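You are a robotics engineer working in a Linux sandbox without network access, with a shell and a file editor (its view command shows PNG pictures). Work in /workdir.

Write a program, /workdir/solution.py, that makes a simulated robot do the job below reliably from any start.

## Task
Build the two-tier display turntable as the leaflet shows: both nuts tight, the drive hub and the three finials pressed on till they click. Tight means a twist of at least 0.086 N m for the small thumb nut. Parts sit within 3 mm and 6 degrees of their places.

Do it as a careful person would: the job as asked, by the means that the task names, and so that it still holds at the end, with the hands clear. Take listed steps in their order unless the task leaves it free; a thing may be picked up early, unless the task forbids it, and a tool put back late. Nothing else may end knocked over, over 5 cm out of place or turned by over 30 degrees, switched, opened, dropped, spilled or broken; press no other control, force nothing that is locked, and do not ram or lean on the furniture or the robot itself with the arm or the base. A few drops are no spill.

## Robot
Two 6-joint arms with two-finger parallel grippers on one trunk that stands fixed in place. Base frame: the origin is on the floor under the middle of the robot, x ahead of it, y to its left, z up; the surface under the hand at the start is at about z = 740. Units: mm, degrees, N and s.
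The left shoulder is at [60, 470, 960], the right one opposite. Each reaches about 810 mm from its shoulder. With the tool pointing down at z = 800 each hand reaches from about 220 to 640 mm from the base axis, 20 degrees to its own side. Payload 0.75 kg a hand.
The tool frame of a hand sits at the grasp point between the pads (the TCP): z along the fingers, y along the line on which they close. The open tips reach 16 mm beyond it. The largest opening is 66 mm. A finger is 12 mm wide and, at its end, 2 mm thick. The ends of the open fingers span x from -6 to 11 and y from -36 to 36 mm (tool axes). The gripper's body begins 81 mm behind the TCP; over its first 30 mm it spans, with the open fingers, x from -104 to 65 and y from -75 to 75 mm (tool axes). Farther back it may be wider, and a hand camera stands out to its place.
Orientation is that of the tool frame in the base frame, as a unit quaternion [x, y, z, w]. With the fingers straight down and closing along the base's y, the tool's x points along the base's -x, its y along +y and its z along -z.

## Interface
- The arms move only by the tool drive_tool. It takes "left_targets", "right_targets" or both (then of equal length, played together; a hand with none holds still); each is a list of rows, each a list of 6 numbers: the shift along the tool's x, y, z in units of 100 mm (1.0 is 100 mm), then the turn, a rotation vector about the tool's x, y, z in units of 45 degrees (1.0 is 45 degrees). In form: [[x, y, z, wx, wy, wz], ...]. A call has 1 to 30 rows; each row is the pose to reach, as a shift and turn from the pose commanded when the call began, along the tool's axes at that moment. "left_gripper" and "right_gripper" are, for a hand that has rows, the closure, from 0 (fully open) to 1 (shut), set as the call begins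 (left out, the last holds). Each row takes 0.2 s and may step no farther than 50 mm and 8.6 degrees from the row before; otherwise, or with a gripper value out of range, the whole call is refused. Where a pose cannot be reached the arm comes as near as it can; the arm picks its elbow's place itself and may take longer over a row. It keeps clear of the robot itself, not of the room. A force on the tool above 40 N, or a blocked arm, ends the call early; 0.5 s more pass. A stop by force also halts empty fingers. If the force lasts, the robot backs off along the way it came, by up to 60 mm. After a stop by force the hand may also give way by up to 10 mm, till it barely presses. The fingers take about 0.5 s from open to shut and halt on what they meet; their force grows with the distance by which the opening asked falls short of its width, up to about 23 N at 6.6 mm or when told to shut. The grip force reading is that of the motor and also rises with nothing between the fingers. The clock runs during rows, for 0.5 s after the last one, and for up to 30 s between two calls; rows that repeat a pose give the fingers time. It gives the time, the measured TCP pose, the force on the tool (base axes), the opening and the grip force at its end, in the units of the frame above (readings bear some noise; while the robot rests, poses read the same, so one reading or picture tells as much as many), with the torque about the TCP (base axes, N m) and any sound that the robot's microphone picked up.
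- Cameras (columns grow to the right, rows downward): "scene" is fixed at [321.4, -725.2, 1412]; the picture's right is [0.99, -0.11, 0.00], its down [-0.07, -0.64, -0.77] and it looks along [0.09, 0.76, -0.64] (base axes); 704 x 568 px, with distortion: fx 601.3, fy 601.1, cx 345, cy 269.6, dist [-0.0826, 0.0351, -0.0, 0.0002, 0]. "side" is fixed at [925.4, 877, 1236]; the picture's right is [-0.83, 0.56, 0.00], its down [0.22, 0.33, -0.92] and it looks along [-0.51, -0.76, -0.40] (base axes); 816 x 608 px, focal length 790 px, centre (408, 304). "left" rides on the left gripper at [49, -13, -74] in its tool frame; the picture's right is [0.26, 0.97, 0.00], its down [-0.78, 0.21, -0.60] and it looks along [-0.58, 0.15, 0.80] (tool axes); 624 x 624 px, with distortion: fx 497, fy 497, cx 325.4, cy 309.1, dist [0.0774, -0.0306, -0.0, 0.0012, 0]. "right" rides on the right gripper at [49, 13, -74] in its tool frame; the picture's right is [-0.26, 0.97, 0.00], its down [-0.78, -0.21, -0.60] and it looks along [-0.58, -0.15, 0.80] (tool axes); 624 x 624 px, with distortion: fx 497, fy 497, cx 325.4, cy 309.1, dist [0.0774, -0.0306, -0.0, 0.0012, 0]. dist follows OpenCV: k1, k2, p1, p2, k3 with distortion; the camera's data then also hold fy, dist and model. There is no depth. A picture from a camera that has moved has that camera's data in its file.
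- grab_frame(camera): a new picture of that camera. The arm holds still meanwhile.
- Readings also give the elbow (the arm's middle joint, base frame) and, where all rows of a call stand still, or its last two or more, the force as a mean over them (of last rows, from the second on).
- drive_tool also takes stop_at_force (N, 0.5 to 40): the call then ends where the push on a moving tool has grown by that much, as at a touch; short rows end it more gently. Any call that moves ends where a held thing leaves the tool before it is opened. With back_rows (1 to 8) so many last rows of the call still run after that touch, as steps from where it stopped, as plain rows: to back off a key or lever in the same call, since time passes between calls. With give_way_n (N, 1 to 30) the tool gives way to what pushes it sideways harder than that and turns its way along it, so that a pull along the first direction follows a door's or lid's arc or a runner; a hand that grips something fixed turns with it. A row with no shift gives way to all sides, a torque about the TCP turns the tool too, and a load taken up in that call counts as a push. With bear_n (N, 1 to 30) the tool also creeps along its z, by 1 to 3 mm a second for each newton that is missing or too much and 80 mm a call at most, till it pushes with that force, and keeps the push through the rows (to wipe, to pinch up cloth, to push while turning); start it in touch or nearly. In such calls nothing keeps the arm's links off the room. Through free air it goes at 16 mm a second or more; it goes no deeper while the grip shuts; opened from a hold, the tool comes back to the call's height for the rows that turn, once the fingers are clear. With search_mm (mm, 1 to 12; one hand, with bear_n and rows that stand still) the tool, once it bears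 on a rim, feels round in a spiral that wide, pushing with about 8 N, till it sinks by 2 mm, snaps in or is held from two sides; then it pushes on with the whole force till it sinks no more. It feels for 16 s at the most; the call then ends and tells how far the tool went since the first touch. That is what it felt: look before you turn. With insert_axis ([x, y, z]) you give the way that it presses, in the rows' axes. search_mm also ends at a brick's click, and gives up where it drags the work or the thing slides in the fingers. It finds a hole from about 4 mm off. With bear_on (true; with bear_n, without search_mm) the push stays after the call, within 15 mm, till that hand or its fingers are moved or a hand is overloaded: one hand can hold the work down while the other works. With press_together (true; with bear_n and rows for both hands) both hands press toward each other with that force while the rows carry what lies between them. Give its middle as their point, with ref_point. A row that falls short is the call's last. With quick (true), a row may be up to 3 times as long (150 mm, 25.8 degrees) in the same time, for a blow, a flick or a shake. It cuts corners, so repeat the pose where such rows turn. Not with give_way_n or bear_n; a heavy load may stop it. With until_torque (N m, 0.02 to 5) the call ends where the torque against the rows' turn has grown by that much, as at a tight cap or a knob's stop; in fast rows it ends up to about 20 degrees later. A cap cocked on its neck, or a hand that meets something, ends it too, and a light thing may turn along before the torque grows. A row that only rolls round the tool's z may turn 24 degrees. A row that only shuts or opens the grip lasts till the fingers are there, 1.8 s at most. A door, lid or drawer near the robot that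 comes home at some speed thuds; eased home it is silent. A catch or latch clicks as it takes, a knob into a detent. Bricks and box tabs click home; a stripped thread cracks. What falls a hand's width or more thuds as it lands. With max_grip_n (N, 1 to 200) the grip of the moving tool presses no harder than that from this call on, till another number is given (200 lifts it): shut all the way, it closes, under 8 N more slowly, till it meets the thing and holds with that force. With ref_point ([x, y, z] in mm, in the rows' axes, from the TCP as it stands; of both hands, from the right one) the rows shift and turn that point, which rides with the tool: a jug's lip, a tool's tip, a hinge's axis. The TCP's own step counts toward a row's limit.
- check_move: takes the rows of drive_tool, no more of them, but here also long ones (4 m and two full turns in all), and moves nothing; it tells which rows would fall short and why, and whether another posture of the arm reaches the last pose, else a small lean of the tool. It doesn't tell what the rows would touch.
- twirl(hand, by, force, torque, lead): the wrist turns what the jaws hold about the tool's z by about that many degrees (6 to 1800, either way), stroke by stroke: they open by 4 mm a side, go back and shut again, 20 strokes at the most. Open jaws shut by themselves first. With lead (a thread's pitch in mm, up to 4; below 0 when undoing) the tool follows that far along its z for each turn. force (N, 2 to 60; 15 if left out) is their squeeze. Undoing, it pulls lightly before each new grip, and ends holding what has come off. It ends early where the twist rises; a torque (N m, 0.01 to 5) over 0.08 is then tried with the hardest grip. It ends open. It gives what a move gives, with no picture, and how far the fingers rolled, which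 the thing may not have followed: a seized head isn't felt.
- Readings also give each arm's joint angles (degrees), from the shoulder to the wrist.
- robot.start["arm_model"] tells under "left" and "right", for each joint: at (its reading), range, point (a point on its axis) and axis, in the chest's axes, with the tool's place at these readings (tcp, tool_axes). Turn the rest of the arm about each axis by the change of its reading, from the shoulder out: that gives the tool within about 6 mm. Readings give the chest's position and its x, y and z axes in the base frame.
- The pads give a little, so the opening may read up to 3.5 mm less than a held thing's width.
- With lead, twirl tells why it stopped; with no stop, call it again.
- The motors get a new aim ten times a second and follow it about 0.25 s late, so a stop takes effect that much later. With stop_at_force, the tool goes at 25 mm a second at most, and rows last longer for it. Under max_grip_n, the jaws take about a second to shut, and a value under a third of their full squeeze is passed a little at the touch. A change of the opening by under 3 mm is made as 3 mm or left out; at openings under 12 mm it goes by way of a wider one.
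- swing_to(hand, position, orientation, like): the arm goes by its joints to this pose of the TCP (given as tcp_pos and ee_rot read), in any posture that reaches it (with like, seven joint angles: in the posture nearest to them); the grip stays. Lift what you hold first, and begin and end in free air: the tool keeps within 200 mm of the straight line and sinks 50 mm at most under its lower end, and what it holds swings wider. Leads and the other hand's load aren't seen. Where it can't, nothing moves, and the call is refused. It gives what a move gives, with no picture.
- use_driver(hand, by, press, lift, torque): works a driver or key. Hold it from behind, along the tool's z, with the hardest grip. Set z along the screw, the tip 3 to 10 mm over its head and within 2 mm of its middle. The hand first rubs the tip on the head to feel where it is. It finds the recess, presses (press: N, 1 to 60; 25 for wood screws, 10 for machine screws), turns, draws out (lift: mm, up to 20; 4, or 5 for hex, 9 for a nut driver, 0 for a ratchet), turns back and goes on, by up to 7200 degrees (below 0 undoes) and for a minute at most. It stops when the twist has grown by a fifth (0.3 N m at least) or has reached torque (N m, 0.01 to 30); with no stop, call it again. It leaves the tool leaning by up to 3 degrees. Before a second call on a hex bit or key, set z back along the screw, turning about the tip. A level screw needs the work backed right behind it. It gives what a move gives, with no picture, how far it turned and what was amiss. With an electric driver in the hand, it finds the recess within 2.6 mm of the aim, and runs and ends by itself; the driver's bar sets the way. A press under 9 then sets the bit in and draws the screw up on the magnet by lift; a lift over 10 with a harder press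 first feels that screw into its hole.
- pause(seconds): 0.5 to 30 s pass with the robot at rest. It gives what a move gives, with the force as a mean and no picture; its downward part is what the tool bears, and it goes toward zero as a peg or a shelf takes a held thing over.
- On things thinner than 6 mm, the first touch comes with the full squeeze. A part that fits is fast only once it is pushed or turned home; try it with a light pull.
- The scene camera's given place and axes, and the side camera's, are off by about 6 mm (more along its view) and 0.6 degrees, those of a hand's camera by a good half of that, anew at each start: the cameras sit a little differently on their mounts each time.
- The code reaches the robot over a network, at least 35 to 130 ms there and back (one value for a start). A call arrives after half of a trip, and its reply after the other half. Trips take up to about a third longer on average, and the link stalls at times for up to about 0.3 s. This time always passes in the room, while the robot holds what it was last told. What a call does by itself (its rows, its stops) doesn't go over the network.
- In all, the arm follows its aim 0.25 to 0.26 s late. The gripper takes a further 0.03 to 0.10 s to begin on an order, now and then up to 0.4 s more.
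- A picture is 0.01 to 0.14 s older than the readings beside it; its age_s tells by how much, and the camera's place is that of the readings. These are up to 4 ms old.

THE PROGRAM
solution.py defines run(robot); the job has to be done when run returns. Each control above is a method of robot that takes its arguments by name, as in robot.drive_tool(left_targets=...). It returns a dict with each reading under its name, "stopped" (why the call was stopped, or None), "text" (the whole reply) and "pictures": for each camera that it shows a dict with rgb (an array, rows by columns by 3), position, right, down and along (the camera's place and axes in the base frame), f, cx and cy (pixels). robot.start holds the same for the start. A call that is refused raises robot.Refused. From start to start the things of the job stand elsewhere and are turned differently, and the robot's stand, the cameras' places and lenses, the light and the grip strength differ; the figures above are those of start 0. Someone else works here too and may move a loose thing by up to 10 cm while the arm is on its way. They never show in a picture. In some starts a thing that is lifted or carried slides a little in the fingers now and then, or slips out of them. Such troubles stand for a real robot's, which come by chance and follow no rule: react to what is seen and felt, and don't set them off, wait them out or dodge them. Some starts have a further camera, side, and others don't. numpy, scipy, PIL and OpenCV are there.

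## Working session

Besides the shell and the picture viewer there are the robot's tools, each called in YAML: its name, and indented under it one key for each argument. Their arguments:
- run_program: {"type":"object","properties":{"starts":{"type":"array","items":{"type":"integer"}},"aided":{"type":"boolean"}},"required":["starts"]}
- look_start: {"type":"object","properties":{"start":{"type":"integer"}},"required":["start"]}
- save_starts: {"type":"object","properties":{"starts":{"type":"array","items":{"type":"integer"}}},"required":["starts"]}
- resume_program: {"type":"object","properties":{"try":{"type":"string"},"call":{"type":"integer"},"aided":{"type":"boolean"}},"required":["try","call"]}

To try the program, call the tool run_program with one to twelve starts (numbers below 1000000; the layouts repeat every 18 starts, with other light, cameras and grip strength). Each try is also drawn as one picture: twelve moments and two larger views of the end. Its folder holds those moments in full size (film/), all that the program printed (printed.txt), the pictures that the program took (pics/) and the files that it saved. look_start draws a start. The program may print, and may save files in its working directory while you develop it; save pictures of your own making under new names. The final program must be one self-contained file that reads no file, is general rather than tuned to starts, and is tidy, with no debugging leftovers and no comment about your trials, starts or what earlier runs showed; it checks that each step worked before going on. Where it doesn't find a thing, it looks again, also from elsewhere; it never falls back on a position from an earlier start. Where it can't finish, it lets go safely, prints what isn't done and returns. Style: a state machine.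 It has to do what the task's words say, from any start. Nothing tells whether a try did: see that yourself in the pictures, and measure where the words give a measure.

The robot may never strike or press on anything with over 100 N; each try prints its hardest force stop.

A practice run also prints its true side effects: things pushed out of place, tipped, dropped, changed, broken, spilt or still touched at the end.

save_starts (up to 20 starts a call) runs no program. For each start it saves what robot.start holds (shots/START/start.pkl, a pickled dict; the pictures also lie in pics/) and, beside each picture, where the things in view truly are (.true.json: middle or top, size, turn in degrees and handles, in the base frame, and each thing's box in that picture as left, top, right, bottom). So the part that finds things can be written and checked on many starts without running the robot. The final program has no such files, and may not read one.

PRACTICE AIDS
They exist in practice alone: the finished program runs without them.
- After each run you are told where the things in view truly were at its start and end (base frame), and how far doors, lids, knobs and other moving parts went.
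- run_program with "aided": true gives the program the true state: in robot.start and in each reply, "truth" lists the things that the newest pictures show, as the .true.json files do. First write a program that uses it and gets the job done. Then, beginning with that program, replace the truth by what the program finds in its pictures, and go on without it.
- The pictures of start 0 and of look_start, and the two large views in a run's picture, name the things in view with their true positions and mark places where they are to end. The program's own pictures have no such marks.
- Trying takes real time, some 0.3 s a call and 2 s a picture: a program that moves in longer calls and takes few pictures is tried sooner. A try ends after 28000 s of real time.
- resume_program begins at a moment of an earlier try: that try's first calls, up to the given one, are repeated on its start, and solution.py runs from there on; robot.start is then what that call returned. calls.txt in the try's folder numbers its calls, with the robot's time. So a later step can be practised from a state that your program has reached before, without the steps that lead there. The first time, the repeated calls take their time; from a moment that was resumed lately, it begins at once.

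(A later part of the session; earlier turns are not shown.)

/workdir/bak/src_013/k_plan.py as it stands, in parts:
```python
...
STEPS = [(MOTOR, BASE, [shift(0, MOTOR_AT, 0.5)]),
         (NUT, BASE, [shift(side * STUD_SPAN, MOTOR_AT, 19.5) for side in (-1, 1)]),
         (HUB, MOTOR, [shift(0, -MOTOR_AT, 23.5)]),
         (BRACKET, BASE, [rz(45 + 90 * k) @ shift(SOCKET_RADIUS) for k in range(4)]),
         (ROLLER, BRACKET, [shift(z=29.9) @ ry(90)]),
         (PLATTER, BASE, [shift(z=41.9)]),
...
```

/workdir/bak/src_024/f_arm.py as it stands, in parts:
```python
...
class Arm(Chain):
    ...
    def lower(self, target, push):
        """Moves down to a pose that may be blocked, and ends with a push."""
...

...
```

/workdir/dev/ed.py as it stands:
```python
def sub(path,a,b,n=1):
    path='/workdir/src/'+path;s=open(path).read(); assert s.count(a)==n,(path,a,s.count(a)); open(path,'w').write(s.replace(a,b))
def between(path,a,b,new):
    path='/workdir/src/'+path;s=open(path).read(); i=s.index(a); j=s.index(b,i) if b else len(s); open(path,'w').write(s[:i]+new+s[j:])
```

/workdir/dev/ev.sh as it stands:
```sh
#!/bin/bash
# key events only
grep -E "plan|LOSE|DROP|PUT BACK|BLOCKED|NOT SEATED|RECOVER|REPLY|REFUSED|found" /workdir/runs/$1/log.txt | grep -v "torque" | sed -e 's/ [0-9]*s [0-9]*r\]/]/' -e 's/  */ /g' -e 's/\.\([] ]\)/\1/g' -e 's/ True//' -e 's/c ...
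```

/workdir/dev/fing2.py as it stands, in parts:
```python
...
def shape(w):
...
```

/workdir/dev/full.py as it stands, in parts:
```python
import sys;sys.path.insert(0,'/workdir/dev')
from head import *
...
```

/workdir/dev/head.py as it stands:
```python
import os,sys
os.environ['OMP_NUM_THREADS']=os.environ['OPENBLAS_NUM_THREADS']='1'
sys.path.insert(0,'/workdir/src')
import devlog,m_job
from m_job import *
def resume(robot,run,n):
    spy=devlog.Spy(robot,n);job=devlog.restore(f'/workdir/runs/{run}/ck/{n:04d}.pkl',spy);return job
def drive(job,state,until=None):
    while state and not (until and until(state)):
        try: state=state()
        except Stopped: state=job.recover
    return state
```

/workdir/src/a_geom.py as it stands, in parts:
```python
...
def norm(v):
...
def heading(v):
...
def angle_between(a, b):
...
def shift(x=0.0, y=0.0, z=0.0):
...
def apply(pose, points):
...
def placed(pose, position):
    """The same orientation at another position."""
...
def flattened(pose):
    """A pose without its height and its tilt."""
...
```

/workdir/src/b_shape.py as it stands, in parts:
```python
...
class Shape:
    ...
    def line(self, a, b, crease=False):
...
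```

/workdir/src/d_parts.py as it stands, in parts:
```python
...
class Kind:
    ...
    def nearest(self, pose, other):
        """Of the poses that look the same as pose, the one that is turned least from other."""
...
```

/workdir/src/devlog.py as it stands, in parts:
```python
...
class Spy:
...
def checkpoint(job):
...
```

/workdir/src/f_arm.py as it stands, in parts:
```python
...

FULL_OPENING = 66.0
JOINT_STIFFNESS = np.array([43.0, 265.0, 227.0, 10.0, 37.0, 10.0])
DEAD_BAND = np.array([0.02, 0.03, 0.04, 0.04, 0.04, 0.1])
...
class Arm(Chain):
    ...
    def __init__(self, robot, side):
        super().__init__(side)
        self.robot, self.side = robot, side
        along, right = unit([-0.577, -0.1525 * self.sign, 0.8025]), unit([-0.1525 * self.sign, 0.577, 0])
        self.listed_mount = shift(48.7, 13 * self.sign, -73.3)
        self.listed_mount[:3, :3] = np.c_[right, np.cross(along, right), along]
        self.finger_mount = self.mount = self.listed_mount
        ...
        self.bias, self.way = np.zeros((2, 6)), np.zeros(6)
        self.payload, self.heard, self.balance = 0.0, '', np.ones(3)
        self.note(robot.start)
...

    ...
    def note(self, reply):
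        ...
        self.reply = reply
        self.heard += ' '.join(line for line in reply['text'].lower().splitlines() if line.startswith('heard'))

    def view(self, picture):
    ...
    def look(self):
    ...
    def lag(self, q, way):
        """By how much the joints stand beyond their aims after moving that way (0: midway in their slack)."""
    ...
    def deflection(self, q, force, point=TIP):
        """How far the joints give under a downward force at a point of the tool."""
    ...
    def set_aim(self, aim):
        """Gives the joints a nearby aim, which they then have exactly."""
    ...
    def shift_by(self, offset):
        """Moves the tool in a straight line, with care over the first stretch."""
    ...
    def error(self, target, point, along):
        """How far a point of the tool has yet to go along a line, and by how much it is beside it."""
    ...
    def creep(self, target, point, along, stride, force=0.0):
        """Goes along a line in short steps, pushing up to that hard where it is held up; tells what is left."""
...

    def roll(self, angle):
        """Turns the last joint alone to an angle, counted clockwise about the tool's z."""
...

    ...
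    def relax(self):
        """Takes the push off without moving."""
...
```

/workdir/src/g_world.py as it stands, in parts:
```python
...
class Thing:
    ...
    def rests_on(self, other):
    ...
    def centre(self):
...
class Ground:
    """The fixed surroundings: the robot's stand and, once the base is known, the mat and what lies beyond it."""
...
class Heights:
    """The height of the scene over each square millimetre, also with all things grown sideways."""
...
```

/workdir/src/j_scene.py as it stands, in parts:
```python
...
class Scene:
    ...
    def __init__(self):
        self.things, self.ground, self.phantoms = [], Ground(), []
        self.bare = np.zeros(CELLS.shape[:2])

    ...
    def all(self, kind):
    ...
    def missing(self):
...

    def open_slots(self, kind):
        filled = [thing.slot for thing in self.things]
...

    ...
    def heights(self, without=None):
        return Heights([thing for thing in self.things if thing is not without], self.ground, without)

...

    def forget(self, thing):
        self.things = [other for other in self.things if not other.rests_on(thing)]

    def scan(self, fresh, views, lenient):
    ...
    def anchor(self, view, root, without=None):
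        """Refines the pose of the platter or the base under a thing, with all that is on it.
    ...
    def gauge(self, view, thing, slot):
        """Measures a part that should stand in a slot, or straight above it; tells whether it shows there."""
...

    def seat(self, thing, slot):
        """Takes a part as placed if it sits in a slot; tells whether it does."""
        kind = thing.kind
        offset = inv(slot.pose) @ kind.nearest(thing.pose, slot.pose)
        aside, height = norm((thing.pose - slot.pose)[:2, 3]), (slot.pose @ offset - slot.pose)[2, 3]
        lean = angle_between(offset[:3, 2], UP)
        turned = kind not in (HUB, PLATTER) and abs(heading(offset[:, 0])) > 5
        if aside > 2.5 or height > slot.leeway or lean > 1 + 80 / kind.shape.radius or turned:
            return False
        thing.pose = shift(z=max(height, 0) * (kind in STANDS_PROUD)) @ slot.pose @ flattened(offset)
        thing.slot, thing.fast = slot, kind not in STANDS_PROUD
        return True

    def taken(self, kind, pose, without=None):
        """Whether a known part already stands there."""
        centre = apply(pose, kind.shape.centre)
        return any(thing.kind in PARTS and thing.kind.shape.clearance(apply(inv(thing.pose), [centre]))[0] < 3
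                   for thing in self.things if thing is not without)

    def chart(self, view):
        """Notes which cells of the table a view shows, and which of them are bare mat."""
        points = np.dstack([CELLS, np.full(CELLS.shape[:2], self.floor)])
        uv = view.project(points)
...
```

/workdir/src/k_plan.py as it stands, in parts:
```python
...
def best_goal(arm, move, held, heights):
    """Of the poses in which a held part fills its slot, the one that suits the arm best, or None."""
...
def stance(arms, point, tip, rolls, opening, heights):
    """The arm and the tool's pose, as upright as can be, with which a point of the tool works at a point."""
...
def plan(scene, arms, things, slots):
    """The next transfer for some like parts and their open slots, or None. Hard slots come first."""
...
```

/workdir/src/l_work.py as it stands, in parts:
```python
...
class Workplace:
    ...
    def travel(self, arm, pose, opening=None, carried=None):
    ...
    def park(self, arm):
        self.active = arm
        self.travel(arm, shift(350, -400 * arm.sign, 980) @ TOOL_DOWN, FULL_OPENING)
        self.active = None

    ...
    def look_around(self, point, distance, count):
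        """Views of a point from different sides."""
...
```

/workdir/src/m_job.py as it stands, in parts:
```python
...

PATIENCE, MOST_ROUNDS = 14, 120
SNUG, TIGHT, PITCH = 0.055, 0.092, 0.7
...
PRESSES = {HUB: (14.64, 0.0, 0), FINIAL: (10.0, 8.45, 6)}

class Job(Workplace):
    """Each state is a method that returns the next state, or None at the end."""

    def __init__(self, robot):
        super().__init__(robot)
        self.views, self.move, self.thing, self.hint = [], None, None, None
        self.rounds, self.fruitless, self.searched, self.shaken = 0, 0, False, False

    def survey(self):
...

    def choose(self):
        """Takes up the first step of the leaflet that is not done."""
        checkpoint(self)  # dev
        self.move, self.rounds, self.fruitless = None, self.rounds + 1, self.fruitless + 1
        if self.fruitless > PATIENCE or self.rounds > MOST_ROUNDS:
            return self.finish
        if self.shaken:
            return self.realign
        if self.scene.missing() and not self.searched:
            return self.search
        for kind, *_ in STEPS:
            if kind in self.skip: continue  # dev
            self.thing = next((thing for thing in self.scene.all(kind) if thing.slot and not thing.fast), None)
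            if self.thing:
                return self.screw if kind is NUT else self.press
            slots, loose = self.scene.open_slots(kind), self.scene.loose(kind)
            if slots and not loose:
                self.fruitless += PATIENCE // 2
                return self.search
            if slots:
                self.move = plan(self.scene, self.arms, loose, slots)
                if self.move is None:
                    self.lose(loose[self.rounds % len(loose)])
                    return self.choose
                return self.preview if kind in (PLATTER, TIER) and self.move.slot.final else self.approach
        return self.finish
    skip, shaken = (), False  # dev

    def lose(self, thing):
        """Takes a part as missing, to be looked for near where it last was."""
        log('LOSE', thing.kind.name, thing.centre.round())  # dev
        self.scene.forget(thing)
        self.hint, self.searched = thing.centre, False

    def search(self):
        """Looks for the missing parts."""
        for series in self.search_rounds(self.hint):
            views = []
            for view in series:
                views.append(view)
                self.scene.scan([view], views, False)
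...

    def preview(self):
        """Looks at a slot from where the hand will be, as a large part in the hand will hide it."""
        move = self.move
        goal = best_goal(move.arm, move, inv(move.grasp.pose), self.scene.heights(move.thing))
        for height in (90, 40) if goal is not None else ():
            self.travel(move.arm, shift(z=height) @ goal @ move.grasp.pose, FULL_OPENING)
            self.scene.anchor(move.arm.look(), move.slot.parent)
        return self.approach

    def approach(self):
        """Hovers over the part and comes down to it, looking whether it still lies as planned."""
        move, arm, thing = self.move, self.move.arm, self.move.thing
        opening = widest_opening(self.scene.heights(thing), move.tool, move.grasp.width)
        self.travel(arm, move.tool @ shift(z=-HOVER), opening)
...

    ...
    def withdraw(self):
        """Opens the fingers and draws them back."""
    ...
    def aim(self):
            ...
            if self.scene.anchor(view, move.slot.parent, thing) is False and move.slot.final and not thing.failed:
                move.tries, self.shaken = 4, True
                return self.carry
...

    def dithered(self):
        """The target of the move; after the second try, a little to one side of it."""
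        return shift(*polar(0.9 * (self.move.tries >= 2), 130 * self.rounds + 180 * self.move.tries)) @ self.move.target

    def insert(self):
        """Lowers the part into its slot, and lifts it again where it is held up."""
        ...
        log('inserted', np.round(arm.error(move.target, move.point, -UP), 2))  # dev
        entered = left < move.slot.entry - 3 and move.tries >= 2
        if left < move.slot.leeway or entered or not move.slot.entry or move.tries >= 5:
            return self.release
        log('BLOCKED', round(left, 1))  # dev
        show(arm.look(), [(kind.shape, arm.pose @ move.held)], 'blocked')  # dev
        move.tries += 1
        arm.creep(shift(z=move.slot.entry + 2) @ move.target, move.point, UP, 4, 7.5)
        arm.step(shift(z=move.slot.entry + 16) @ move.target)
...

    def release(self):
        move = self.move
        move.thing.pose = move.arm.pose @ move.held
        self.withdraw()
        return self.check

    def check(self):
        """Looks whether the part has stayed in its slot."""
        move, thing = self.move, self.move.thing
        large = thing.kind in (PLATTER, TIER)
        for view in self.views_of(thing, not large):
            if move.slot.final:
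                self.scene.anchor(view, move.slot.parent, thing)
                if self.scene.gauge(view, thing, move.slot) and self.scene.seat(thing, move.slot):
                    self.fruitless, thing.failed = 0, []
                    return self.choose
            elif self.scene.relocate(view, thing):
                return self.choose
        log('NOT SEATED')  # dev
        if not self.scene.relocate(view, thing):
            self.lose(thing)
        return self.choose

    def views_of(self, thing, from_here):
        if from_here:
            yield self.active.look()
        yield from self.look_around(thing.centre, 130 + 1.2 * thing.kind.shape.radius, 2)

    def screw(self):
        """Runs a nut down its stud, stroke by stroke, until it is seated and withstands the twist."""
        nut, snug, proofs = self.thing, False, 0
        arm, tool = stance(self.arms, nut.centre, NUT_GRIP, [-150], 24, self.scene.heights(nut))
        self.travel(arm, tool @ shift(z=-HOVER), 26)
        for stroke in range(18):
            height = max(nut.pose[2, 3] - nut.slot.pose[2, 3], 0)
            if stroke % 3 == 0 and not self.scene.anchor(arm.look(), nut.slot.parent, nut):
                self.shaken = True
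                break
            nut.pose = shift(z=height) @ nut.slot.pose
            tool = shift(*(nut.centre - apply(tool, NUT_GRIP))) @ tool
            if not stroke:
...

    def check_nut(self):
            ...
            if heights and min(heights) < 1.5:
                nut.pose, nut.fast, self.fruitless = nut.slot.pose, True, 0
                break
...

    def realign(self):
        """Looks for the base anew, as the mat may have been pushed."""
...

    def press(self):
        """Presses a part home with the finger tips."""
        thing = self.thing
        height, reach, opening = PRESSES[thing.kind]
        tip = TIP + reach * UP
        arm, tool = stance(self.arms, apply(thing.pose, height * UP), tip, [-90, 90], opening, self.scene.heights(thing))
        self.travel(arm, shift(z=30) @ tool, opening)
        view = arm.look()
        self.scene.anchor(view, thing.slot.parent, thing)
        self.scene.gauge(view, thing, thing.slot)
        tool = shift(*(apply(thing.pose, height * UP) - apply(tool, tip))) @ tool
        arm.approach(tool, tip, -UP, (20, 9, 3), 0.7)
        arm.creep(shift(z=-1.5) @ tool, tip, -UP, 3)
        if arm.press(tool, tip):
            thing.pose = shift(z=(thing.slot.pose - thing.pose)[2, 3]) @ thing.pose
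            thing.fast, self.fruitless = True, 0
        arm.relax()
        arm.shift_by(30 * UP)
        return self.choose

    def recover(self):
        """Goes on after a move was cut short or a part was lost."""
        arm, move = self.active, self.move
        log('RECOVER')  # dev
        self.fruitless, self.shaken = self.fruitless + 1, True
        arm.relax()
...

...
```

```bash
cd /workdir && export OMP_NUM_THREADS=1 && cat > /tmp/e.py <<'E'
import sys;sys.path.insert(0,'/workdir/dev')
from ed import *
# arm: sounds and pressing
sub('f_arm.py',"self.payload, self.heard, self.balance = 0.0, '', np.ones(3)","self.payload, self.heard, self.balance = 0.0, set(), np.ones(3)")
sub('f_arm.py','''        self.heard += ' '.join(line for line in reply['text'].lower().splitlines() if line.startswith('heard'))
''','''        for line in reply['text'].lower().splitlines():
            if line.startswith('heard'):
                self.heard.update(line.replace(',', ' ').split())

    def has_heard(self, *sounds):
        """Whether one of these sounds came since this was last asked."""
        found = self.heard.intersection(sounds)
        self.heard -= found
        return bool(found)
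''')
between('f_arm.py','    def press(','    def roll(','''    def press(self, target, point, depth):
        """Presses a point of the tool down, harder and harder, to at most that far below a target, until it snaps."""
        for push in np.arange(6, 45, 3.5):
            left, force = self.error(target, point, -UP)[0], self.reply[self.side + '_contact_force']
            if self.heard.intersection(SNAPS) or left < -depth or (push > 10 and (force[2] > 31 or norm(force) > 34)):
                break
            q = self.reach(shift(z=left - 0.5) @ target)
            give = self.deflection(q, push)
            self.way = np.clip(2 * give, -1, 1)
            self.set_aim(q - self.lag(q, self.way) + give)
            log('   press', push, np.round(self.error(target, point, -UP), 1), np.round(self.reply[self.side + '_contact_force']))  # dev
        return self.has_heard(*SNAPS)

''')
sub('f_arm.py','FULL_OPENING = 66.0\n',"FULL_OPENING, SNAPS = 66.0, ('snap', 'click')\n")
sub('l_work.py','shift(350, -400 * arm.sign, 980)','shift(330, -470 * arm.sign, 1010)')
# scene
between('j_scene.py','    def seat(','    def taken(','''    def seat(self, thing, slot):
        """Takes a part as placed if it sits in a slot; tells whether it does."""
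        kind = thing.kind
        offset = inv(slot.pose) @ kind.nearest(thing.pose, slot.pose)
        aside, height = norm((thing.pose - slot.pose)[:2, 3]), (slot.pose @ offset - slot.pose)[2, 3]
        lean = angle_between(offset[:3, 2], UP)
        turned = kind not in (HUB, PLATTER) and abs(heading(offset[:, 0])) > 5
        if aside > 2.5 or height > slot.leeway or lean > 1 + 80 / kind.shape.radius or turned:
            return False
        thing.slot, thing.fast = slot, thing.fast or kind not in STANDS_PROUD
        thing.pose = shift(z=0 if thing.fast else max(height, 0)) @ slot.pose @ flattened(offset)
        return True

    def verify(self, view, thing):
        """Whether a view shows a part sitting in its slot."""
        before = thing.pose
        if self.gauge(view, thing, thing.slot) and self.seat(thing, thing.slot):
            return True
        thing.pose = before
        return False

''')
sub('j_scene.py','''    def open_slots(''','''    def placed(self, kind):
        return [thing for thing in self.all(kind) if thing.slot]

    def open_slots(''')
between('m_job.py','PATIENCE, MOST','SNUG,','PATIENCE = 24\n')
sub('m_job.py','''

class Job(''','''# Parts that can be knocked out of their slots until another kind of part covers them.
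COVERS = {MOTOR: NUT, HUB: PLATTER, BRACKET: PLATTER, ROLLER: PLATTER, PILLAR: TIER, TIER: FINIAL, FINIAL: None}


class Job(''')
sub('m_job.py','''        self.views, self.move, self.thing, self.hint = [], None, None, None
        self.rounds, self.fruitless, self.searched, self.shaken = 0, 0, False, False
''','''        self.views, self.doubted, self.move, self.thing, self.hint = [], [], None, None, None
        self.progress, self.fruitless, self.searched, self.unsure = 0, 0, False, False
''')
between('m_job.py','    def choose(','    def search(','''    def choose(self):
        """Takes up the first step of the leaflet that is not done."""
        checkpoint(self)  # dev
        progress = sum(bool(thing.slot) + thing.fast for thing in self.scene.things)
        self.fruitless = 0 if progress > self.progress else self.fruitless + 1
        self.move, self.progress = None, max(progress, self.progress)
        if self.fruitless > PATIENCE:
            return self.finish
        if any([arm.has_heard('pop') for arm in self.arms]):
            self.unsure = True
            for thing in self.scene.placed(FINIAL if self.scene.placed(PLATTER) else HUB):
                thing.fast = False
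        if self.unsure:
            return self.inspect
        if self.doubted:
            return self.check
        if self.scene.missing() and not self.searched:
            return self.search
        for kind, *_ in STEPS:
            if kind in self.skip: continue  # dev
            self.thing = next((thing for thing in self.scene.placed(kind) if not thing.fast), None)
            if self.thing:
                return self.screw if kind is NUT else self.press
            slots, loose = self.scene.open_slots(kind), self.scene.loose(kind)
            if slots and not loose:
                self.fruitless += PATIENCE // 2
                return self.search
            if slots:
                self.move = plan(self.scene, self.arms, loose, slots)
                if self.move is None:
                    self.lose(loose[self.fruitless % len(loose)])
                    return self.choose
                return self.preview if kind in (HUB, PLATTER, TIER) and self.move.slot.final else self.approach
        return self.finish
    skip = ()  # dev

    def lose(self, thing):
        """Takes a part as missing, to be looked for near where it last was."""
        log('LOSE', thing.kind.name, thing.centre.round())  # dev
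        self.scene.forget(thing)
        self.doubted = [other for other in self.doubted if other in self.scene.things]
        self.hint, self.searched = thing.centre, False

''')
between('m_job.py','    def preview(','    def approach(','''    def preview(self):
        """Looks at a slot from where the hand will be, as the part in the hand will hide it."""
        move, parent = self.move, self.move.slot.parent
        goal = best_goal(move.arm, move, inv(move.grasp.pose), self.scene.heights(move.thing))
        if goal is not None:
            self.travel(move.arm, shift(z=move.slot.entry + 20) @ goal @ move.grasp.pose, FULL_OPENING)
            view = move.arm.look()
            self.scene.anchor(view, parent)
            if parent.kind is not PLATTER:
                self.scene.verify(view, parent)
        return self.approach

''')
sub('m_job.py','move.tries, self.shaken = 4, True','move.tries, self.unsure = 4, True')
sub('m_job.py','130 * self.rounds + 180','100 * self.fruitless + 180')
sub('m_job.py','''        entered = left < move.slot.entry - 3 and move.tries >= 2
        if left < move.slot.leeway or entered or not move.slot.entry or move.tries >= 5:
            return self.release
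''','''        entered = left < move.slot.entry - 3
        if entered and kind in PRESSES:
            move.thing.fast = arm.press(move.target, move.point, 2.5)
            return self.release
        if left < move.slot.leeway or not move.slot.entry or move.tries >= (2 if entered else 5):
            return self.release
''')
between('m_job.py','    def release(','    def screw(','''    def release(self):
        """Lets go of the part."""
        move, thing = self.move, self.move.thing
        thing.pose = move.arm.pose @ move.held
        if move.slot.final:
            thing.slot, thing.pose = move.slot, shift(*(move.slot.pose - thing.pose)[:2, 3]) @ thing.pose
            self.doubted.append(thing)
            self.unsure |= thing.kind in (ROLLER, PILLAR, FINIAL) and not self.scene.open_slots(thing.kind)
        self.withdraw()
        return self.check if move.slot.final else self.choose

    def check(self):
        """Looks closely whether a part is in its slot."""
        thing, view = self.doubted[-1], None
        for view in self.views_of(thing, self.move and thing.kind not in (PLATTER, TIER)):
            self.scene.anchor(view, thing.slot.parent, thing)
            if self.scene.verify(view, thing):
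                self.doubted.pop().failed = []
                return self.choose
        log('NOT SEATED')  # dev
        self.unsure = True
        self.lose(thing)
        return self.choose

    def inspect(self):
        """Looks over the build from several sides: it may have been pushed, or parts knocked out of it."""
        scene, self.unsure = self.scene, False
        roots = scene.placed(BASE) + scene.placed(PLATTER)
        unseen = [thing for kind, cover in COVERS.items() if not scene.placed(cover) for thing in scene.placed(kind)]
        for view in self.look_around(np.mean([thing.centre for thing in unseen + roots], axis=0), 230, 3):
            if all([scene.anchor(view, root) for root in roots]):
                unseen = [thing for thing in unseen if not scene.verify(view, thing)]
                if not unseen:
                    break
        self.doubted += [thing for thing in unseen if thing not in self.doubted]
        return self.choose

    def views_of(self, thing, from_here):
        if from_here:
            yield self.active.look()
        yield from self.look_around(thing.centre, 130 + 1.2 * thing.kind.shape.radius, 3)

''')
sub('m_job.py','''                self.shaken = True
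                break''','''                self.unsure = True
                break''')
sub('m_job.py','nut.pose, nut.fast, self.fruitless = nut.slot.pose, True, 0','nut.pose, nut.fast = nut.slot.pose, True')
between('m_job.py','    def realign(','    def recover(','''    def press(self):
        """Presses a part home with the finger tips. One that is down and does not yield is home already."""
        thing = self.thing
        height, reach, opening = PRESSES[thing.kind]
        tip = TIP + reach * UP
        arm, tool = stance(self.arms, apply(thing.pose, height * UP), tip, [-90, 90], opening, self.scene.heights(thing))
        self.travel(arm, shift(z=30) @ tool, opening)
        view = arm.look()
        self.scene.anchor(view, thing.slot.parent, thing)
        if not self.scene.verify(view, thing):
            self.doubted.append(thing)
            return self.choose
        tool = shift(*(apply(thing.pose, height * UP) - apply(tool, tip))) @ tool
        arm.approach(tool, tip, -UP, (20, 9, 3), 0.7)
        arm.creep(shift(z=-1.5) @ tool, tip, -UP, 3)
        down = (thing.pose - thing.slot.pose)[2, 3] < 0.8 and self.fruitless > 0
        thing.fast = arm.press(tool, tip, 5) or down
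        arm.relax()
        arm.shift_by(30 * UP)
        self.doubted.append(thing)
        return self.choose

''')
sub('m_job.py','self.fruitless, self.shaken = self.fruitless + 1, True','self.fruitless, self.unsure = self.fruitless + 1, True')
E
python /tmp/e.py; grep -n "shaken\|rounds\|\.heard" src/*.py; python -c "
import sys;sys.path.insert(0,'src');import m_job"
```

```text
src/f_arm.py:29:        self.payload, self.heard, self.balance = 0.0, set(), np.ones(3)
src/f_arm.py:69:                self.heard.update(line.replace(',', ' ').split())
src/f_arm.py:73:        found = self.heard.intersection(sounds)
src/f_arm.py:74:        self.heard -= found
src/f_arm.py:228:            if self.heard.intersection(SNAPS) or left < -depth or (push > 10 and (force[2] > 31 or norm(force) > 34)):
src/l_work.py:75:    def search_rounds(self, hint):
src/m_job.py:108:        for series in self.search_rounds(self.hint):
```

```bash
cd /workdir && export OMP_NUM_THREADS=1 && cat > /tmp/e.py <<'E'
import sys;sys.path.insert(0,'/workdir/dev')
from ed import *
sub('j_scene.py','self.things, self.ground, self.phantoms = [], Ground(), []','self.things, self.ground, self.lost, self.phantoms = [], Ground(), [], []')
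sub('j_scene.py','''        return Heights([thing for thing in self.things if thing is not without], self.ground, without)''','''        """The map of heights. Lost parts stay in it until they are found."""
        self.lost = [thing for thing in self.lost if thing.kind in self.missing()]
        return Heights([thing for thing in self.things + self.lost if thing is not without], self.ground, without)''')
sub('j_scene.py','''    def forget(self, thing):
''','''    def forget(self, thing):
        self.lost += [other for other in self.things if other.rests_on(thing) and other.slot]
''')
E
python /tmp/e.py; python -c "
import sys;sys.path.insert(0,'src');import m_job"; rm -rf runs/00* runs/01* runs/02[0-5]* runs/*/pics
```

```text
(no output)
```

run_program:
  starts: [0,3,6,9,10,11]

```text
start 0: the program ran to its end; ended at 544 s after 283 calls; force stops 0; side effects: none; picture: runs/031_start0/film.png
truly, at the start (base frame, mm): green gear motor middle [626.0, -85.0, 767.0], turned -101.0 degrees; roller bracket middle [300.0, 208.0, 766.0], turned 138.0 degrees; orange roller middle [365.0, -65.0, 762.0], turned -179.0 degrees; roller bracket middle [361.0, 23.0, 766.0], turned 29.0 degrees; orange roller middle [365.0, -123.0, 762.0], turned -179.0 degrees; roller bracket middle [311.0, 502.0, 766.0], turned 119.0 degrees; orange roller middle [365.0, -181.0, 762.0], turned -179.0 degrees; roller bracket middle [342.0, 236.0, 766.0], turned 29.0 degrees; orange roller middle [365.0, -239.0, 762.0], turned -179.0 degrees; black platter middle [523.0, 445.0, 766.0], turned -32.0 degrees; pillar middle [505.0, -60.0, 788.0], turned -90.0 degrees; pillar middle [505.0, -110.0, 788.0], turned -90.0 degrees; pillar middle [505.0, -160.0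, 788.0], turned -90.0 degrees; white upper tier middle [595.0, -220.0, 771.0], turned -90.0 degrees; small thumb nut middle [287.0, 130.0, 755.0], turned 142.0 degrees; small thumb nut middle [587.0, -357.0, 747.0], turned 173.0 degrees
truly, at the end (base frame, mm): green gear motor middle [489.0, 65.0, 779.0], turned -90.0 degrees; roller bracket middle [300.0, 208.0, 766.0], turned 138.0 degrees; orange roller middle [365.0, -65.0, 762.0], turned 95.0 degrees; roller bracket middle [361.0, 23.0, 766.0], turned 29.0 degrees; orange roller middle [365.0, -123.0, 762.0], turned 95.0 degrees; roller bracket middle [311.0, 502.0, 766.0], turned 119.0 degrees; orange roller middle [365.0, -181.0, 762.0], turned 95.0 degrees; roller bracket middle [342.0, 236.0, 766.0], turned 29.0 degrees; orange roller middle [365.0, -239.0, 762.0], turned 95.0 degrees; black platter middle [523.0, 445.0, 766.0], turned -32.0 degrees; pillar middle [505.0, -60.0, 788.0], turned -90.0 degrees; pillar middle [505.0, -110.0, 788.0], turned -90.0 degrees; pillar middle [505.0, -160.0, 788.0], turned -90.0 degrees; white upper tier middle [595.0, -220.0, 771.0], turned -90.0 degrees; small thumb nut middle [460.0, 77.0, 787.0], turned 133.0 degrees; small thumb nut middle [584.0, -349.0, 747.0], turned 92.0 degrees
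Not done: 1 of 2 nut parts are not in place and fast.
Not done: 1 of 1 hub parts are not in place and fast.
Not done: 4 of 4 bracket parts are not in place and fast.
Not done: 4 of 4 roller parts are not in place and fast.
Not done: 1 of 1 platter parts are not in place and fast.
Not done: 3 of 3 pillar parts are not in place and fast.
Not done: 1 of 1 tier parts are not in place and fast.
Not done: 3 of 3 finial parts are not in place and fast.

start 3: the program ran to its end; ended at 1275 s after 921 calls; force stops 0; side effects: none; picture: runs/031_start3/film.png
truly, at the start (base frame, mm): green gear motor middle [644.0, 144.0, 767.0], turned 69.0 degrees; roller bracket middle [316.0, 148.0, 766.0], turned -68.0 degrees; orange roller middle [365.0, -15.0, 762.0], turned -178.0 degrees; roller bracket middle [297.0, 478.0, 766.0], turned 58.0 degrees; orange roller middle [365.0, -73.0, 762.0], turned -178.0 degrees; roller bracket middle [410.0, 597.0, 749.0], turned 5.0 degrees; orange roller middle [365.0, -131.0, 762.0], turned -178.0 degrees; roller bracket middle [395.0, 306.0, 766.0], turned 173.0 degrees; orange roller middle [365.0, -189.0, 762.0], turned -178.0 degrees; black platter middle [564.0, 464.0, 768.0], turned 142.0 degrees; pillar middle [505.0, -10.0, 788.0], turned -90.0 degrees; pillar middle [505.0, -60.0, 788.0], turned -90.0 degrees; pillar middle [505.0, -110.0, 788.0], turned -90.0 degrees; white upper tier middle [595.0, -170.0, 771.0], turned -90.0 degrees; small thumb nut middle [463.0, -31.0, 755.0], turned -156.0 degrees; small thumb nut middle [360.0, 151.0, 755.0], turned 19.0 degrees
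truly, at the end (base frame, mm): green gear motor middle [489.0, 116.0, 779.0], turned -90.0 degrees; roller bracket middle [537.0, 92.0, 778.0], turned -45.0 degrees; orange roller middle [440.0, 189.0, 791.0], turned -135.0 degrees; roller bracket middle [441.0, 92.0, 778.0], turned 45.0 degrees; orange roller middle [536.0, 93.0, 791.0], turned -135.0 degrees; roller bracket middle [441.0, 189.0, 778.0], turned -45.0 degrees; orange roller middle [537.0, 189.0, 791.0], turned 135.0 degrees; roller bracket middle [537.0, 189.0, 778.0], turned -135.0 degrees; orange roller middle [440.0, 92.0, 791.0], turned 135.0 degrees; black platter middle [488.0, 141.0, 813.0], turned 120.0 degrees; pillar middle [487.0, 193.0, 848.0], turned -76.0 degrees; pillar middle [533.0, 115.0, 848.0], turned -89.0 degrees; pillar middle [443.0, 114.0, 848.0], turned -135.0 degrees; white upper tier middle [595.0, -170.0, 771.0], turned -90.0 degrees; small thumb nut middle [518.0, 126.0, 787.0], turned -126.0 degrees; small thumb nut middle [460.0, 127.0, 787.0], turned 11.0 degrees
Not done: 1 of 1 tier parts are not in place and fast.
Not done: 3 of 3 finial parts are not in place and fast.

start 6: the program ran to its end; ended at 254 s after 89 calls; force stops 0; side effects: none; picture: runs/031_start6/film.png
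truly, at the start (base frame, mm): green gear motor middle [590.0, -36.0, 767.0], turned -90.0 degrees; roller bracket middle [420.0, 281.0, 766.0], turned 178.0 degrees; orange roller middle [365.0, -15.0, 762.0], turned 133.0 degrees; roller bracket middle [321.0, 337.0, 766.0], turned 74.0 degrees; orange roller middle [365.0, -73.0, 762.0], turned 133.0 degrees; roller bracket middle [336.0, 260.0, 766.0], turned -61.0 degrees; orange roller middle [365.0, -131.0, 762.0], turned 133.0 degrees; roller bracket middle [308.0, 476.0, 766.0], turned 116.0 degrees; orange roller middle [365.0, -189.0, 762.0], turned 133.0 degrees; black platter middle [503.0, 403.0, 771.0], turned 95.0 degrees; pillar middle [505.0, -10.0, 788.0], turned -90.0 degrees; pillar middle [505.0, -60.0, 788.0], turned -90.0 degrees; pillar middle [505.0, -110.0, 788.0], turned -90.0 degrees; white upper tier middle [595.0, -170.0, 771.0], turned -90.0 degrees; small thumb nut middle [466.0, -117.0, 755.0], turned -65.0 degrees; small thumb nut middle [285.0, -49.0, 755.0], turned 65.0 degrees
truly, at the end (base frame, mm): green gear motor middle [590.0, -36.0, 767.0], turned -90.0 degrees; roller bracket middle [420.0, 281.0, 766.0], turned 178.0 degrees; orange roller middle [365.0, -15.0, 762.0], turned 133.0 degrees; roller bracket middle [321.0, 337.0, 766.0], turned 74.0 degrees; orange roller middle [365.0, -73.0, 762.0], turned 133.0 degrees; roller bracket middle [336.0, 260.0, 766.0], turned -61.0 degrees; orange roller middle [365.0, -131.0, 762.0], turned 133.0 degrees; roller bracket middle [308.0, 476.0, 766.0], turned 116.0 degrees; orange roller middle [365.0, -189.0, 762.0], turned 133.0 degrees; black platter middle [503.0, 403.0, 771.0], turned 95.0 degrees; pillar middle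 [505.0, -10.0, 788.0], turned -90.0 degrees; pillar middle [505.0, -60.0, 788.0], turned -90.0 degrees; pillar middle [505.0, -110.0, 788.0], turned -90.0 degrees; white upper tier middle [595.0, -170.0, 771.0], turned -90.0 degrees; small thumb nut middle [466.0, -117.0, 755.0], turned -65.0 degrees; small thumb nut middle [285.0, -49.0, 755.0], turned 65.0 degrees
Not done: 1 of 1 motor parts are not in place and fast.
Not done: 2 of 2 nut parts are not in place and fast.
Not done: 1 of 1 hub parts are not in place and fast.
Not done: 4 of 4 bracket parts are not in place and fast.
Not done: 4 of 4 roller parts are not in place and fast.
Not done: 1 of 1 platter parts are not in place and fast.
Not done: 3 of 3 pillar parts are not in place and fast.
Not done: 1 of 1 tier parts are not in place and fast.
Not done: 3 of 3 finial parts are not in place and fast.

start 9: the program ran to its end; ended at 270 s after 102 calls; force stops 0; side effects: none; picture: runs/031_start9/film.png
truly, at the start (base frame, mm): green gear motor middle [571.0, -35.0, 767.0], turned -166.0 degrees; roller bracket middle [339.0, 443.0, 766.0], turned -4.0 degrees; orange roller middle [365.0, -15.0, 762.0], turned 166.0 degrees; roller bracket middle [627.0, 282.0, 766.0], turned 150.0 degrees; orange roller middle [365.0, -73.0, 762.0], turned 166.0 degrees; roller bracket middle [324.0, 488.0, 766.0], turned 87.0 degrees; orange roller middle [365.0, -131.0, 762.0], turned 166.0 degrees; roller bracket middle [306.0, 384.0, 766.0], turned -95.0 degrees; orange roller middle [365.0, -189.0, 762.0], turned 166.0 degrees; black platter middle [519.0, 467.0, 768.0], turned -92.0 degrees; pillar middle [505.0, -10.0, 788.0], turned -90.0 degrees; pillar middle [505.0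, -60.0, 788.0], turned -90.0 degrees; pillar middle [505.0, -110.0, 788.0], turned -90.0 degrees; white upper tier middle [595.0, -170.0, 771.0], turned -90.0 degrees; small thumb nut middle [320.0, -224.0, 755.0], turned -101.0 degrees; small thumb nut middle [481.0, -221.0, 755.0], turned 21.0 degrees
truly, at the end (base frame, mm): green gear motor middle [571.0, -35.0, 767.0], turned -166.0 degrees; roller bracket middle [339.0, 443.0, 766.0], turned -4.0 degrees; orange roller middle [365.0, -15.0, 762.0], turned 166.0 degrees; roller bracket middle [627.0, 282.0, 766.0], turned 150.0 degrees; orange roller middle [365.0, -73.0, 762.0], turned 166.0 degrees; roller bracket middle [324.0, 488.0, 766.0], turned 87.0 degrees; orange roller middle [365.0, -131.0, 762.0], turned 166.0 degrees; roller bracket middle [306.0, 384.0, 766.0], turned -95.0 degrees; orange roller middle [365.0, -189.0, 762.0], turned 166.0 degrees; black platter middle [519.0, 467.0, 768.0], turned -92.0 degrees; pillar middle [505.0, -10.0, 788.0], turned -90.0 degrees; pillar middle [505.0, -60.0, 788.0], turned -90.0 degrees; pillar middle [505.0, -110.0, 788.0], turned -90.0 degrees; white upper tier middle [595.0, -170.0, 771.0], turned -90.0 degrees; small thumb nut middle [320.0, -224.0, 755.0], turned -101.0 degrees; small thumb nut middle [481.0, -221.0, 755.0], turned 21.0 degrees
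Not done: 1 of 1 motor parts are not in place and fast.
Not done: 2 of 2 nut parts are not in place and fast.
Not done: 1 of 1 hub parts are not in place and fast.
Not done: 4 of 4 bracket parts are not in place and fast.
Not done: 4 of 4 roller parts are not in place and fast.
Not done: 1 of 1 platter parts are not in place and fast.
Not done: 3 of 3 pillar parts are not in place and fast.
Not done: 1 of 1 tier parts are not in place and fast.
Not done: 3 of 3 finial parts are not in place and fast.

start 10: the program ran to its end; ended at 708 s after 344 calls; force stops 0; side effects: none; picture: runs/031_start10/film.png
truly, at the start (base frame, mm): green gear motor middle [618.0, -157.0, 767.0], turned -173.0 degrees; roller bracket middle [367.0, 336.0, 766.0], turned 125.0 degrees; orange roller middle [365.0, -165.0, 762.0], turned 173.0 degrees; roller bracket middle [479.0, 364.0, 766.0], turned 119.0 degrees; orange roller middle [365.0, -223.0, 762.0], turned 173.0 degrees; roller bracket middle [551.0, 118.0, 766.0], turned 107.0 degrees; orange roller middle [365.0, -281.0, 762.0], turned 173.0 degrees; roller bracket middle [410.0, 390.0, 766.0], turned -123.0 degrees; orange roller middle [365.0, -339.0, 762.0], turned 173.0 degrees; black platter middle [530.0, 235.0, 771.0], turned -90.0 degrees; pillar middle [505.0, -160.0, 788.0], turned -90.0 degrees; pillar middle [505.0, -210.0, 788.0], turned -90.0 degrees; pillar middle [505.0, -260.0, 788.0], turned -90.0 degrees; white upper tier middle [595.0, -320.0, 771.0], turned -90.0 degrees; small thumb nut middle [367.0, -12.0, 755.0], turned -119.0 degrees; small thumb nut middle [611.0, -59.0, 755.0], turned 69.0 degrees
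truly, at the end (base frame, mm): green gear motor middle [489.0, -35.0, 779.0], turned -90.0 degrees; roller bracket middle [367.0, 336.0, 766.0], turned 125.0 degrees; orange roller middle [365.0, -165.0, 762.0], turned -105.0 degrees; roller bracket middle [479.0, 364.0, 766.0], turned 119.0 degrees; orange roller middle [365.0, -223.0, 762.0], turned -105.0 degrees; roller bracket middle [551.0, 118.0, 766.0], turned 107.0 degrees; orange roller middle [365.0, -281.0, 762.0], turned -105.0 degrees; roller bracket middle [410.0, 390.0, 766.0], turned -123.0 degrees; orange roller middle [365.0, -339.0, 762.0], turned -105.0 degrees; black platter middle [530.0, 235.0, 771.0], turned -90.0 degrees; pillar middle [505.0, -160.0, 788.0], turned -90.0 degrees; pillar middle [505.0, -210.0, 788.0], turned -90.0 degrees; pillar middle [505.0, -260.0, 788.0], turned -90.0 degrees; white upper tier middle [595.0, -320.0, 771.0], turned -90.0 degrees; small thumb nut middle [461.0, -25.0, 787.0], turned -127.0 degrees; small thumb nut middle [611.0, -59.0, 755.0], turned 69.0 degrees
Not done: 1 of 2 nut parts are not in place and fast.
Not done: 1 of 1 hub parts are not in place and fast.
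Not done: 4 of 4 bracket parts are not in place and fast.
Not done: 4 of 4 roller parts are not in place and fast.
Not done: 1 of 1 platter parts are not in place and fast.
Not done: 3 of 3 pillar parts are not in place and fast.
Not done: 1 of 1 tier parts are not in place and fast.
Not done: 3 of 3 finial parts are not in place and fast.

start 11: the program ran to its end; ended at 1217 s after 910 calls; force stops 0; side effects: none; picture: runs/031_start11/film.png
truly, at the start (base frame, mm): green gear motor middle [443.0, -176.0, 767.0], turned 128.0 degrees; roller bracket middle [495.0, 315.0, 766.0], turned -16.0 degrees; orange roller middle [365.0, 35.0, 762.0], turned 92.0 degrees; roller bracket middle [298.0, 567.0, 766.0], turned -35.0 degrees; orange roller middle [365.0, -23.0, 762.0], turned 92.0 degrees; roller bracket middle [368.0, 293.0, 766.0], turned -16.0 degrees; orange roller middle [365.0, -81.0, 762.0], turned 92.0 degrees; roller bracket middle [421.0, 345.0, 766.0], turned -161.0 degrees; orange roller middle [365.0, -139.0, 762.0], turned 92.0 degrees; black platter middle [519.0, 541.0, 767.0], turned 151.0 degrees; pillar middle [505.0, 40.0, 788.0], turned -90.0 degrees; pillar middle [505.0, -10.0, 788.0], turned -90.0 degrees; pillar middle [505.0, -60.0, 788.0], turned -90.0 degrees; white upper tier middle [595.0, -120.0, 771.0], turned -90.0 degrees; small thumb nut middle [289.0, -130.0, 755.0], turned -171.0 degrees; small thumb nut middle [447.0, 14.0, 755.0], turned -96.0 degrees
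truly, at the end (base frame, mm): green gear motor middle [490.0, 166.0, 779.0], turned -90.0 degrees; roller bracket middle [538.0, 239.0, 778.0], turned 45.0 degrees; orange roller middle [538.0, 240.0, 791.0], turned -48.0 degrees; roller bracket middle [442.0, 143.0, 778.0], turned -135.0 degrees; orange roller middle [443.0, 143.0, 791.0], turned 136.0 degrees; roller bracket middle [538.0, 143.0, 778.0], turned -45.0 degrees; orange roller middle [538.0, 143.0, 791.0], turned 46.0 degrees; roller bracket middle [442.0, 239.0, 778.0], turned 135.0 degrees; orange roller middle [441.0, 240.0, 791.0], turned 45.0 degrees; black platter middle [490.0, 191.0, 813.0], turned 121.0 degrees; pillar middle [446.0, 165.0, 848.0], turned -81.0 degrees; pillar middle [490.0, 243.0, 848.0], turned -76.0 degrees; pillar middle [536.0, 166.0, 848.0], turned -58.0 degrees; white upper tier middle [595.0, -120.0, 771.0], turned -90.0 degrees; small thumb nut middle [519.0, 177.0, 787.0], turned 80.0 degrees; small thumb nut middle [461.0, 177.0, 787.0], turned -149.0 degrees
Not done: 1 of 1 tier parts are not in place and fast.
Not done: 3 of 3 finial parts are not in place and fast.
```

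```bash
cd /workdir; for s in 0 3 6 9 10 11; do echo == $s; dev/ev.sh 031_start$s 66 | grep -v "plan\|snap" | awk '{k=$2 $3; if(c[k]++<2)print}' | cut -c1-90; done; dev/ev.sh 031_start3 | grep "plan.*False\|plan bracket"; cat > dev/survey.py <<'E'
import sys;sys.path.insert(0,'/workdir/dev')
from head import *
def run(robot):
    job=Job(devlog.Spy(robot))
    drive(job,job.survey,lambda s:s==job.choose)
    devlog.checkpoint(job)
E
cp dev/survey.py solution.py
```

```text
== 0
[229] DROP GRASP
[255] LOSE nut [ 577 -358 758]
[262] found nut [ 579 -354 757] [ 0 90 -0]
[262] LOSE nut [ 579 -354 757]
[264] found nut [ 579 -353 756] [-1 90 1]
== 3
[895] LOSE tier [ 587 -174 769]
[898] found tier [ 587 -174 769] [-0 0 -0]
[898] LOSE tier [ 587 -174 769]
[900] found tier [ 587 -174 769] [-0 0 -0]
== 6
[66] found motor [591 -43 767] [-0 0 -1]
[66] LOSE motor [591 -43 767]
[68] found motor [592 -44 767] [-0 0 -0]
[68] LOSE motor [592 -44 767]
== 9
[77] found nut [ 323 -221 759] [0 0 6]
[77] LOSE motor [574 -31 771]
[79] found motor [574 -30 771] [ 0 -0 -76]
[79] LOSE motor [574 -30 771]
[81] found motor [574 -30 770] [ 0 -0 -76]
== 10
[251] LOSE nut [613 -60 757]
[257] found nut [613 -60 758] [ 0 0 -5]
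[257] LOSE nut [613 -60 758]
[263] found nut [613 -59 757] [ 0 -0 3]
== 11
[884] LOSE tier [ 593 -121 767]
[887] found tier [ 593 -120 768] [-0 0 0]
[887] LOSE tier [ 593 -120 768]
[889] found tier [ 593 -120 767] [-0 0 0]
[64] plan motor [639 140 765] left to [310 265 748] False 9.9 13.2 tilt 35
[362] plan hub [ 372 -248 754] right to [305 0 748] False 0.4 10.0 tilt 5
[431] plan bracket [310 146 764] left to [531 88 759] 0.3 1.7 tilt 10
[467] plan bracket [390 303 765] left to [532 185 759] 0.2 0.0 tilt 0
[502] plan bracket [293 476 765] left to [435 89 760] 0.0 0.0 tilt 0
[535] plan bracket [408 594 746] left to [436 186 760] 7.5 5.6 tilt 45
```

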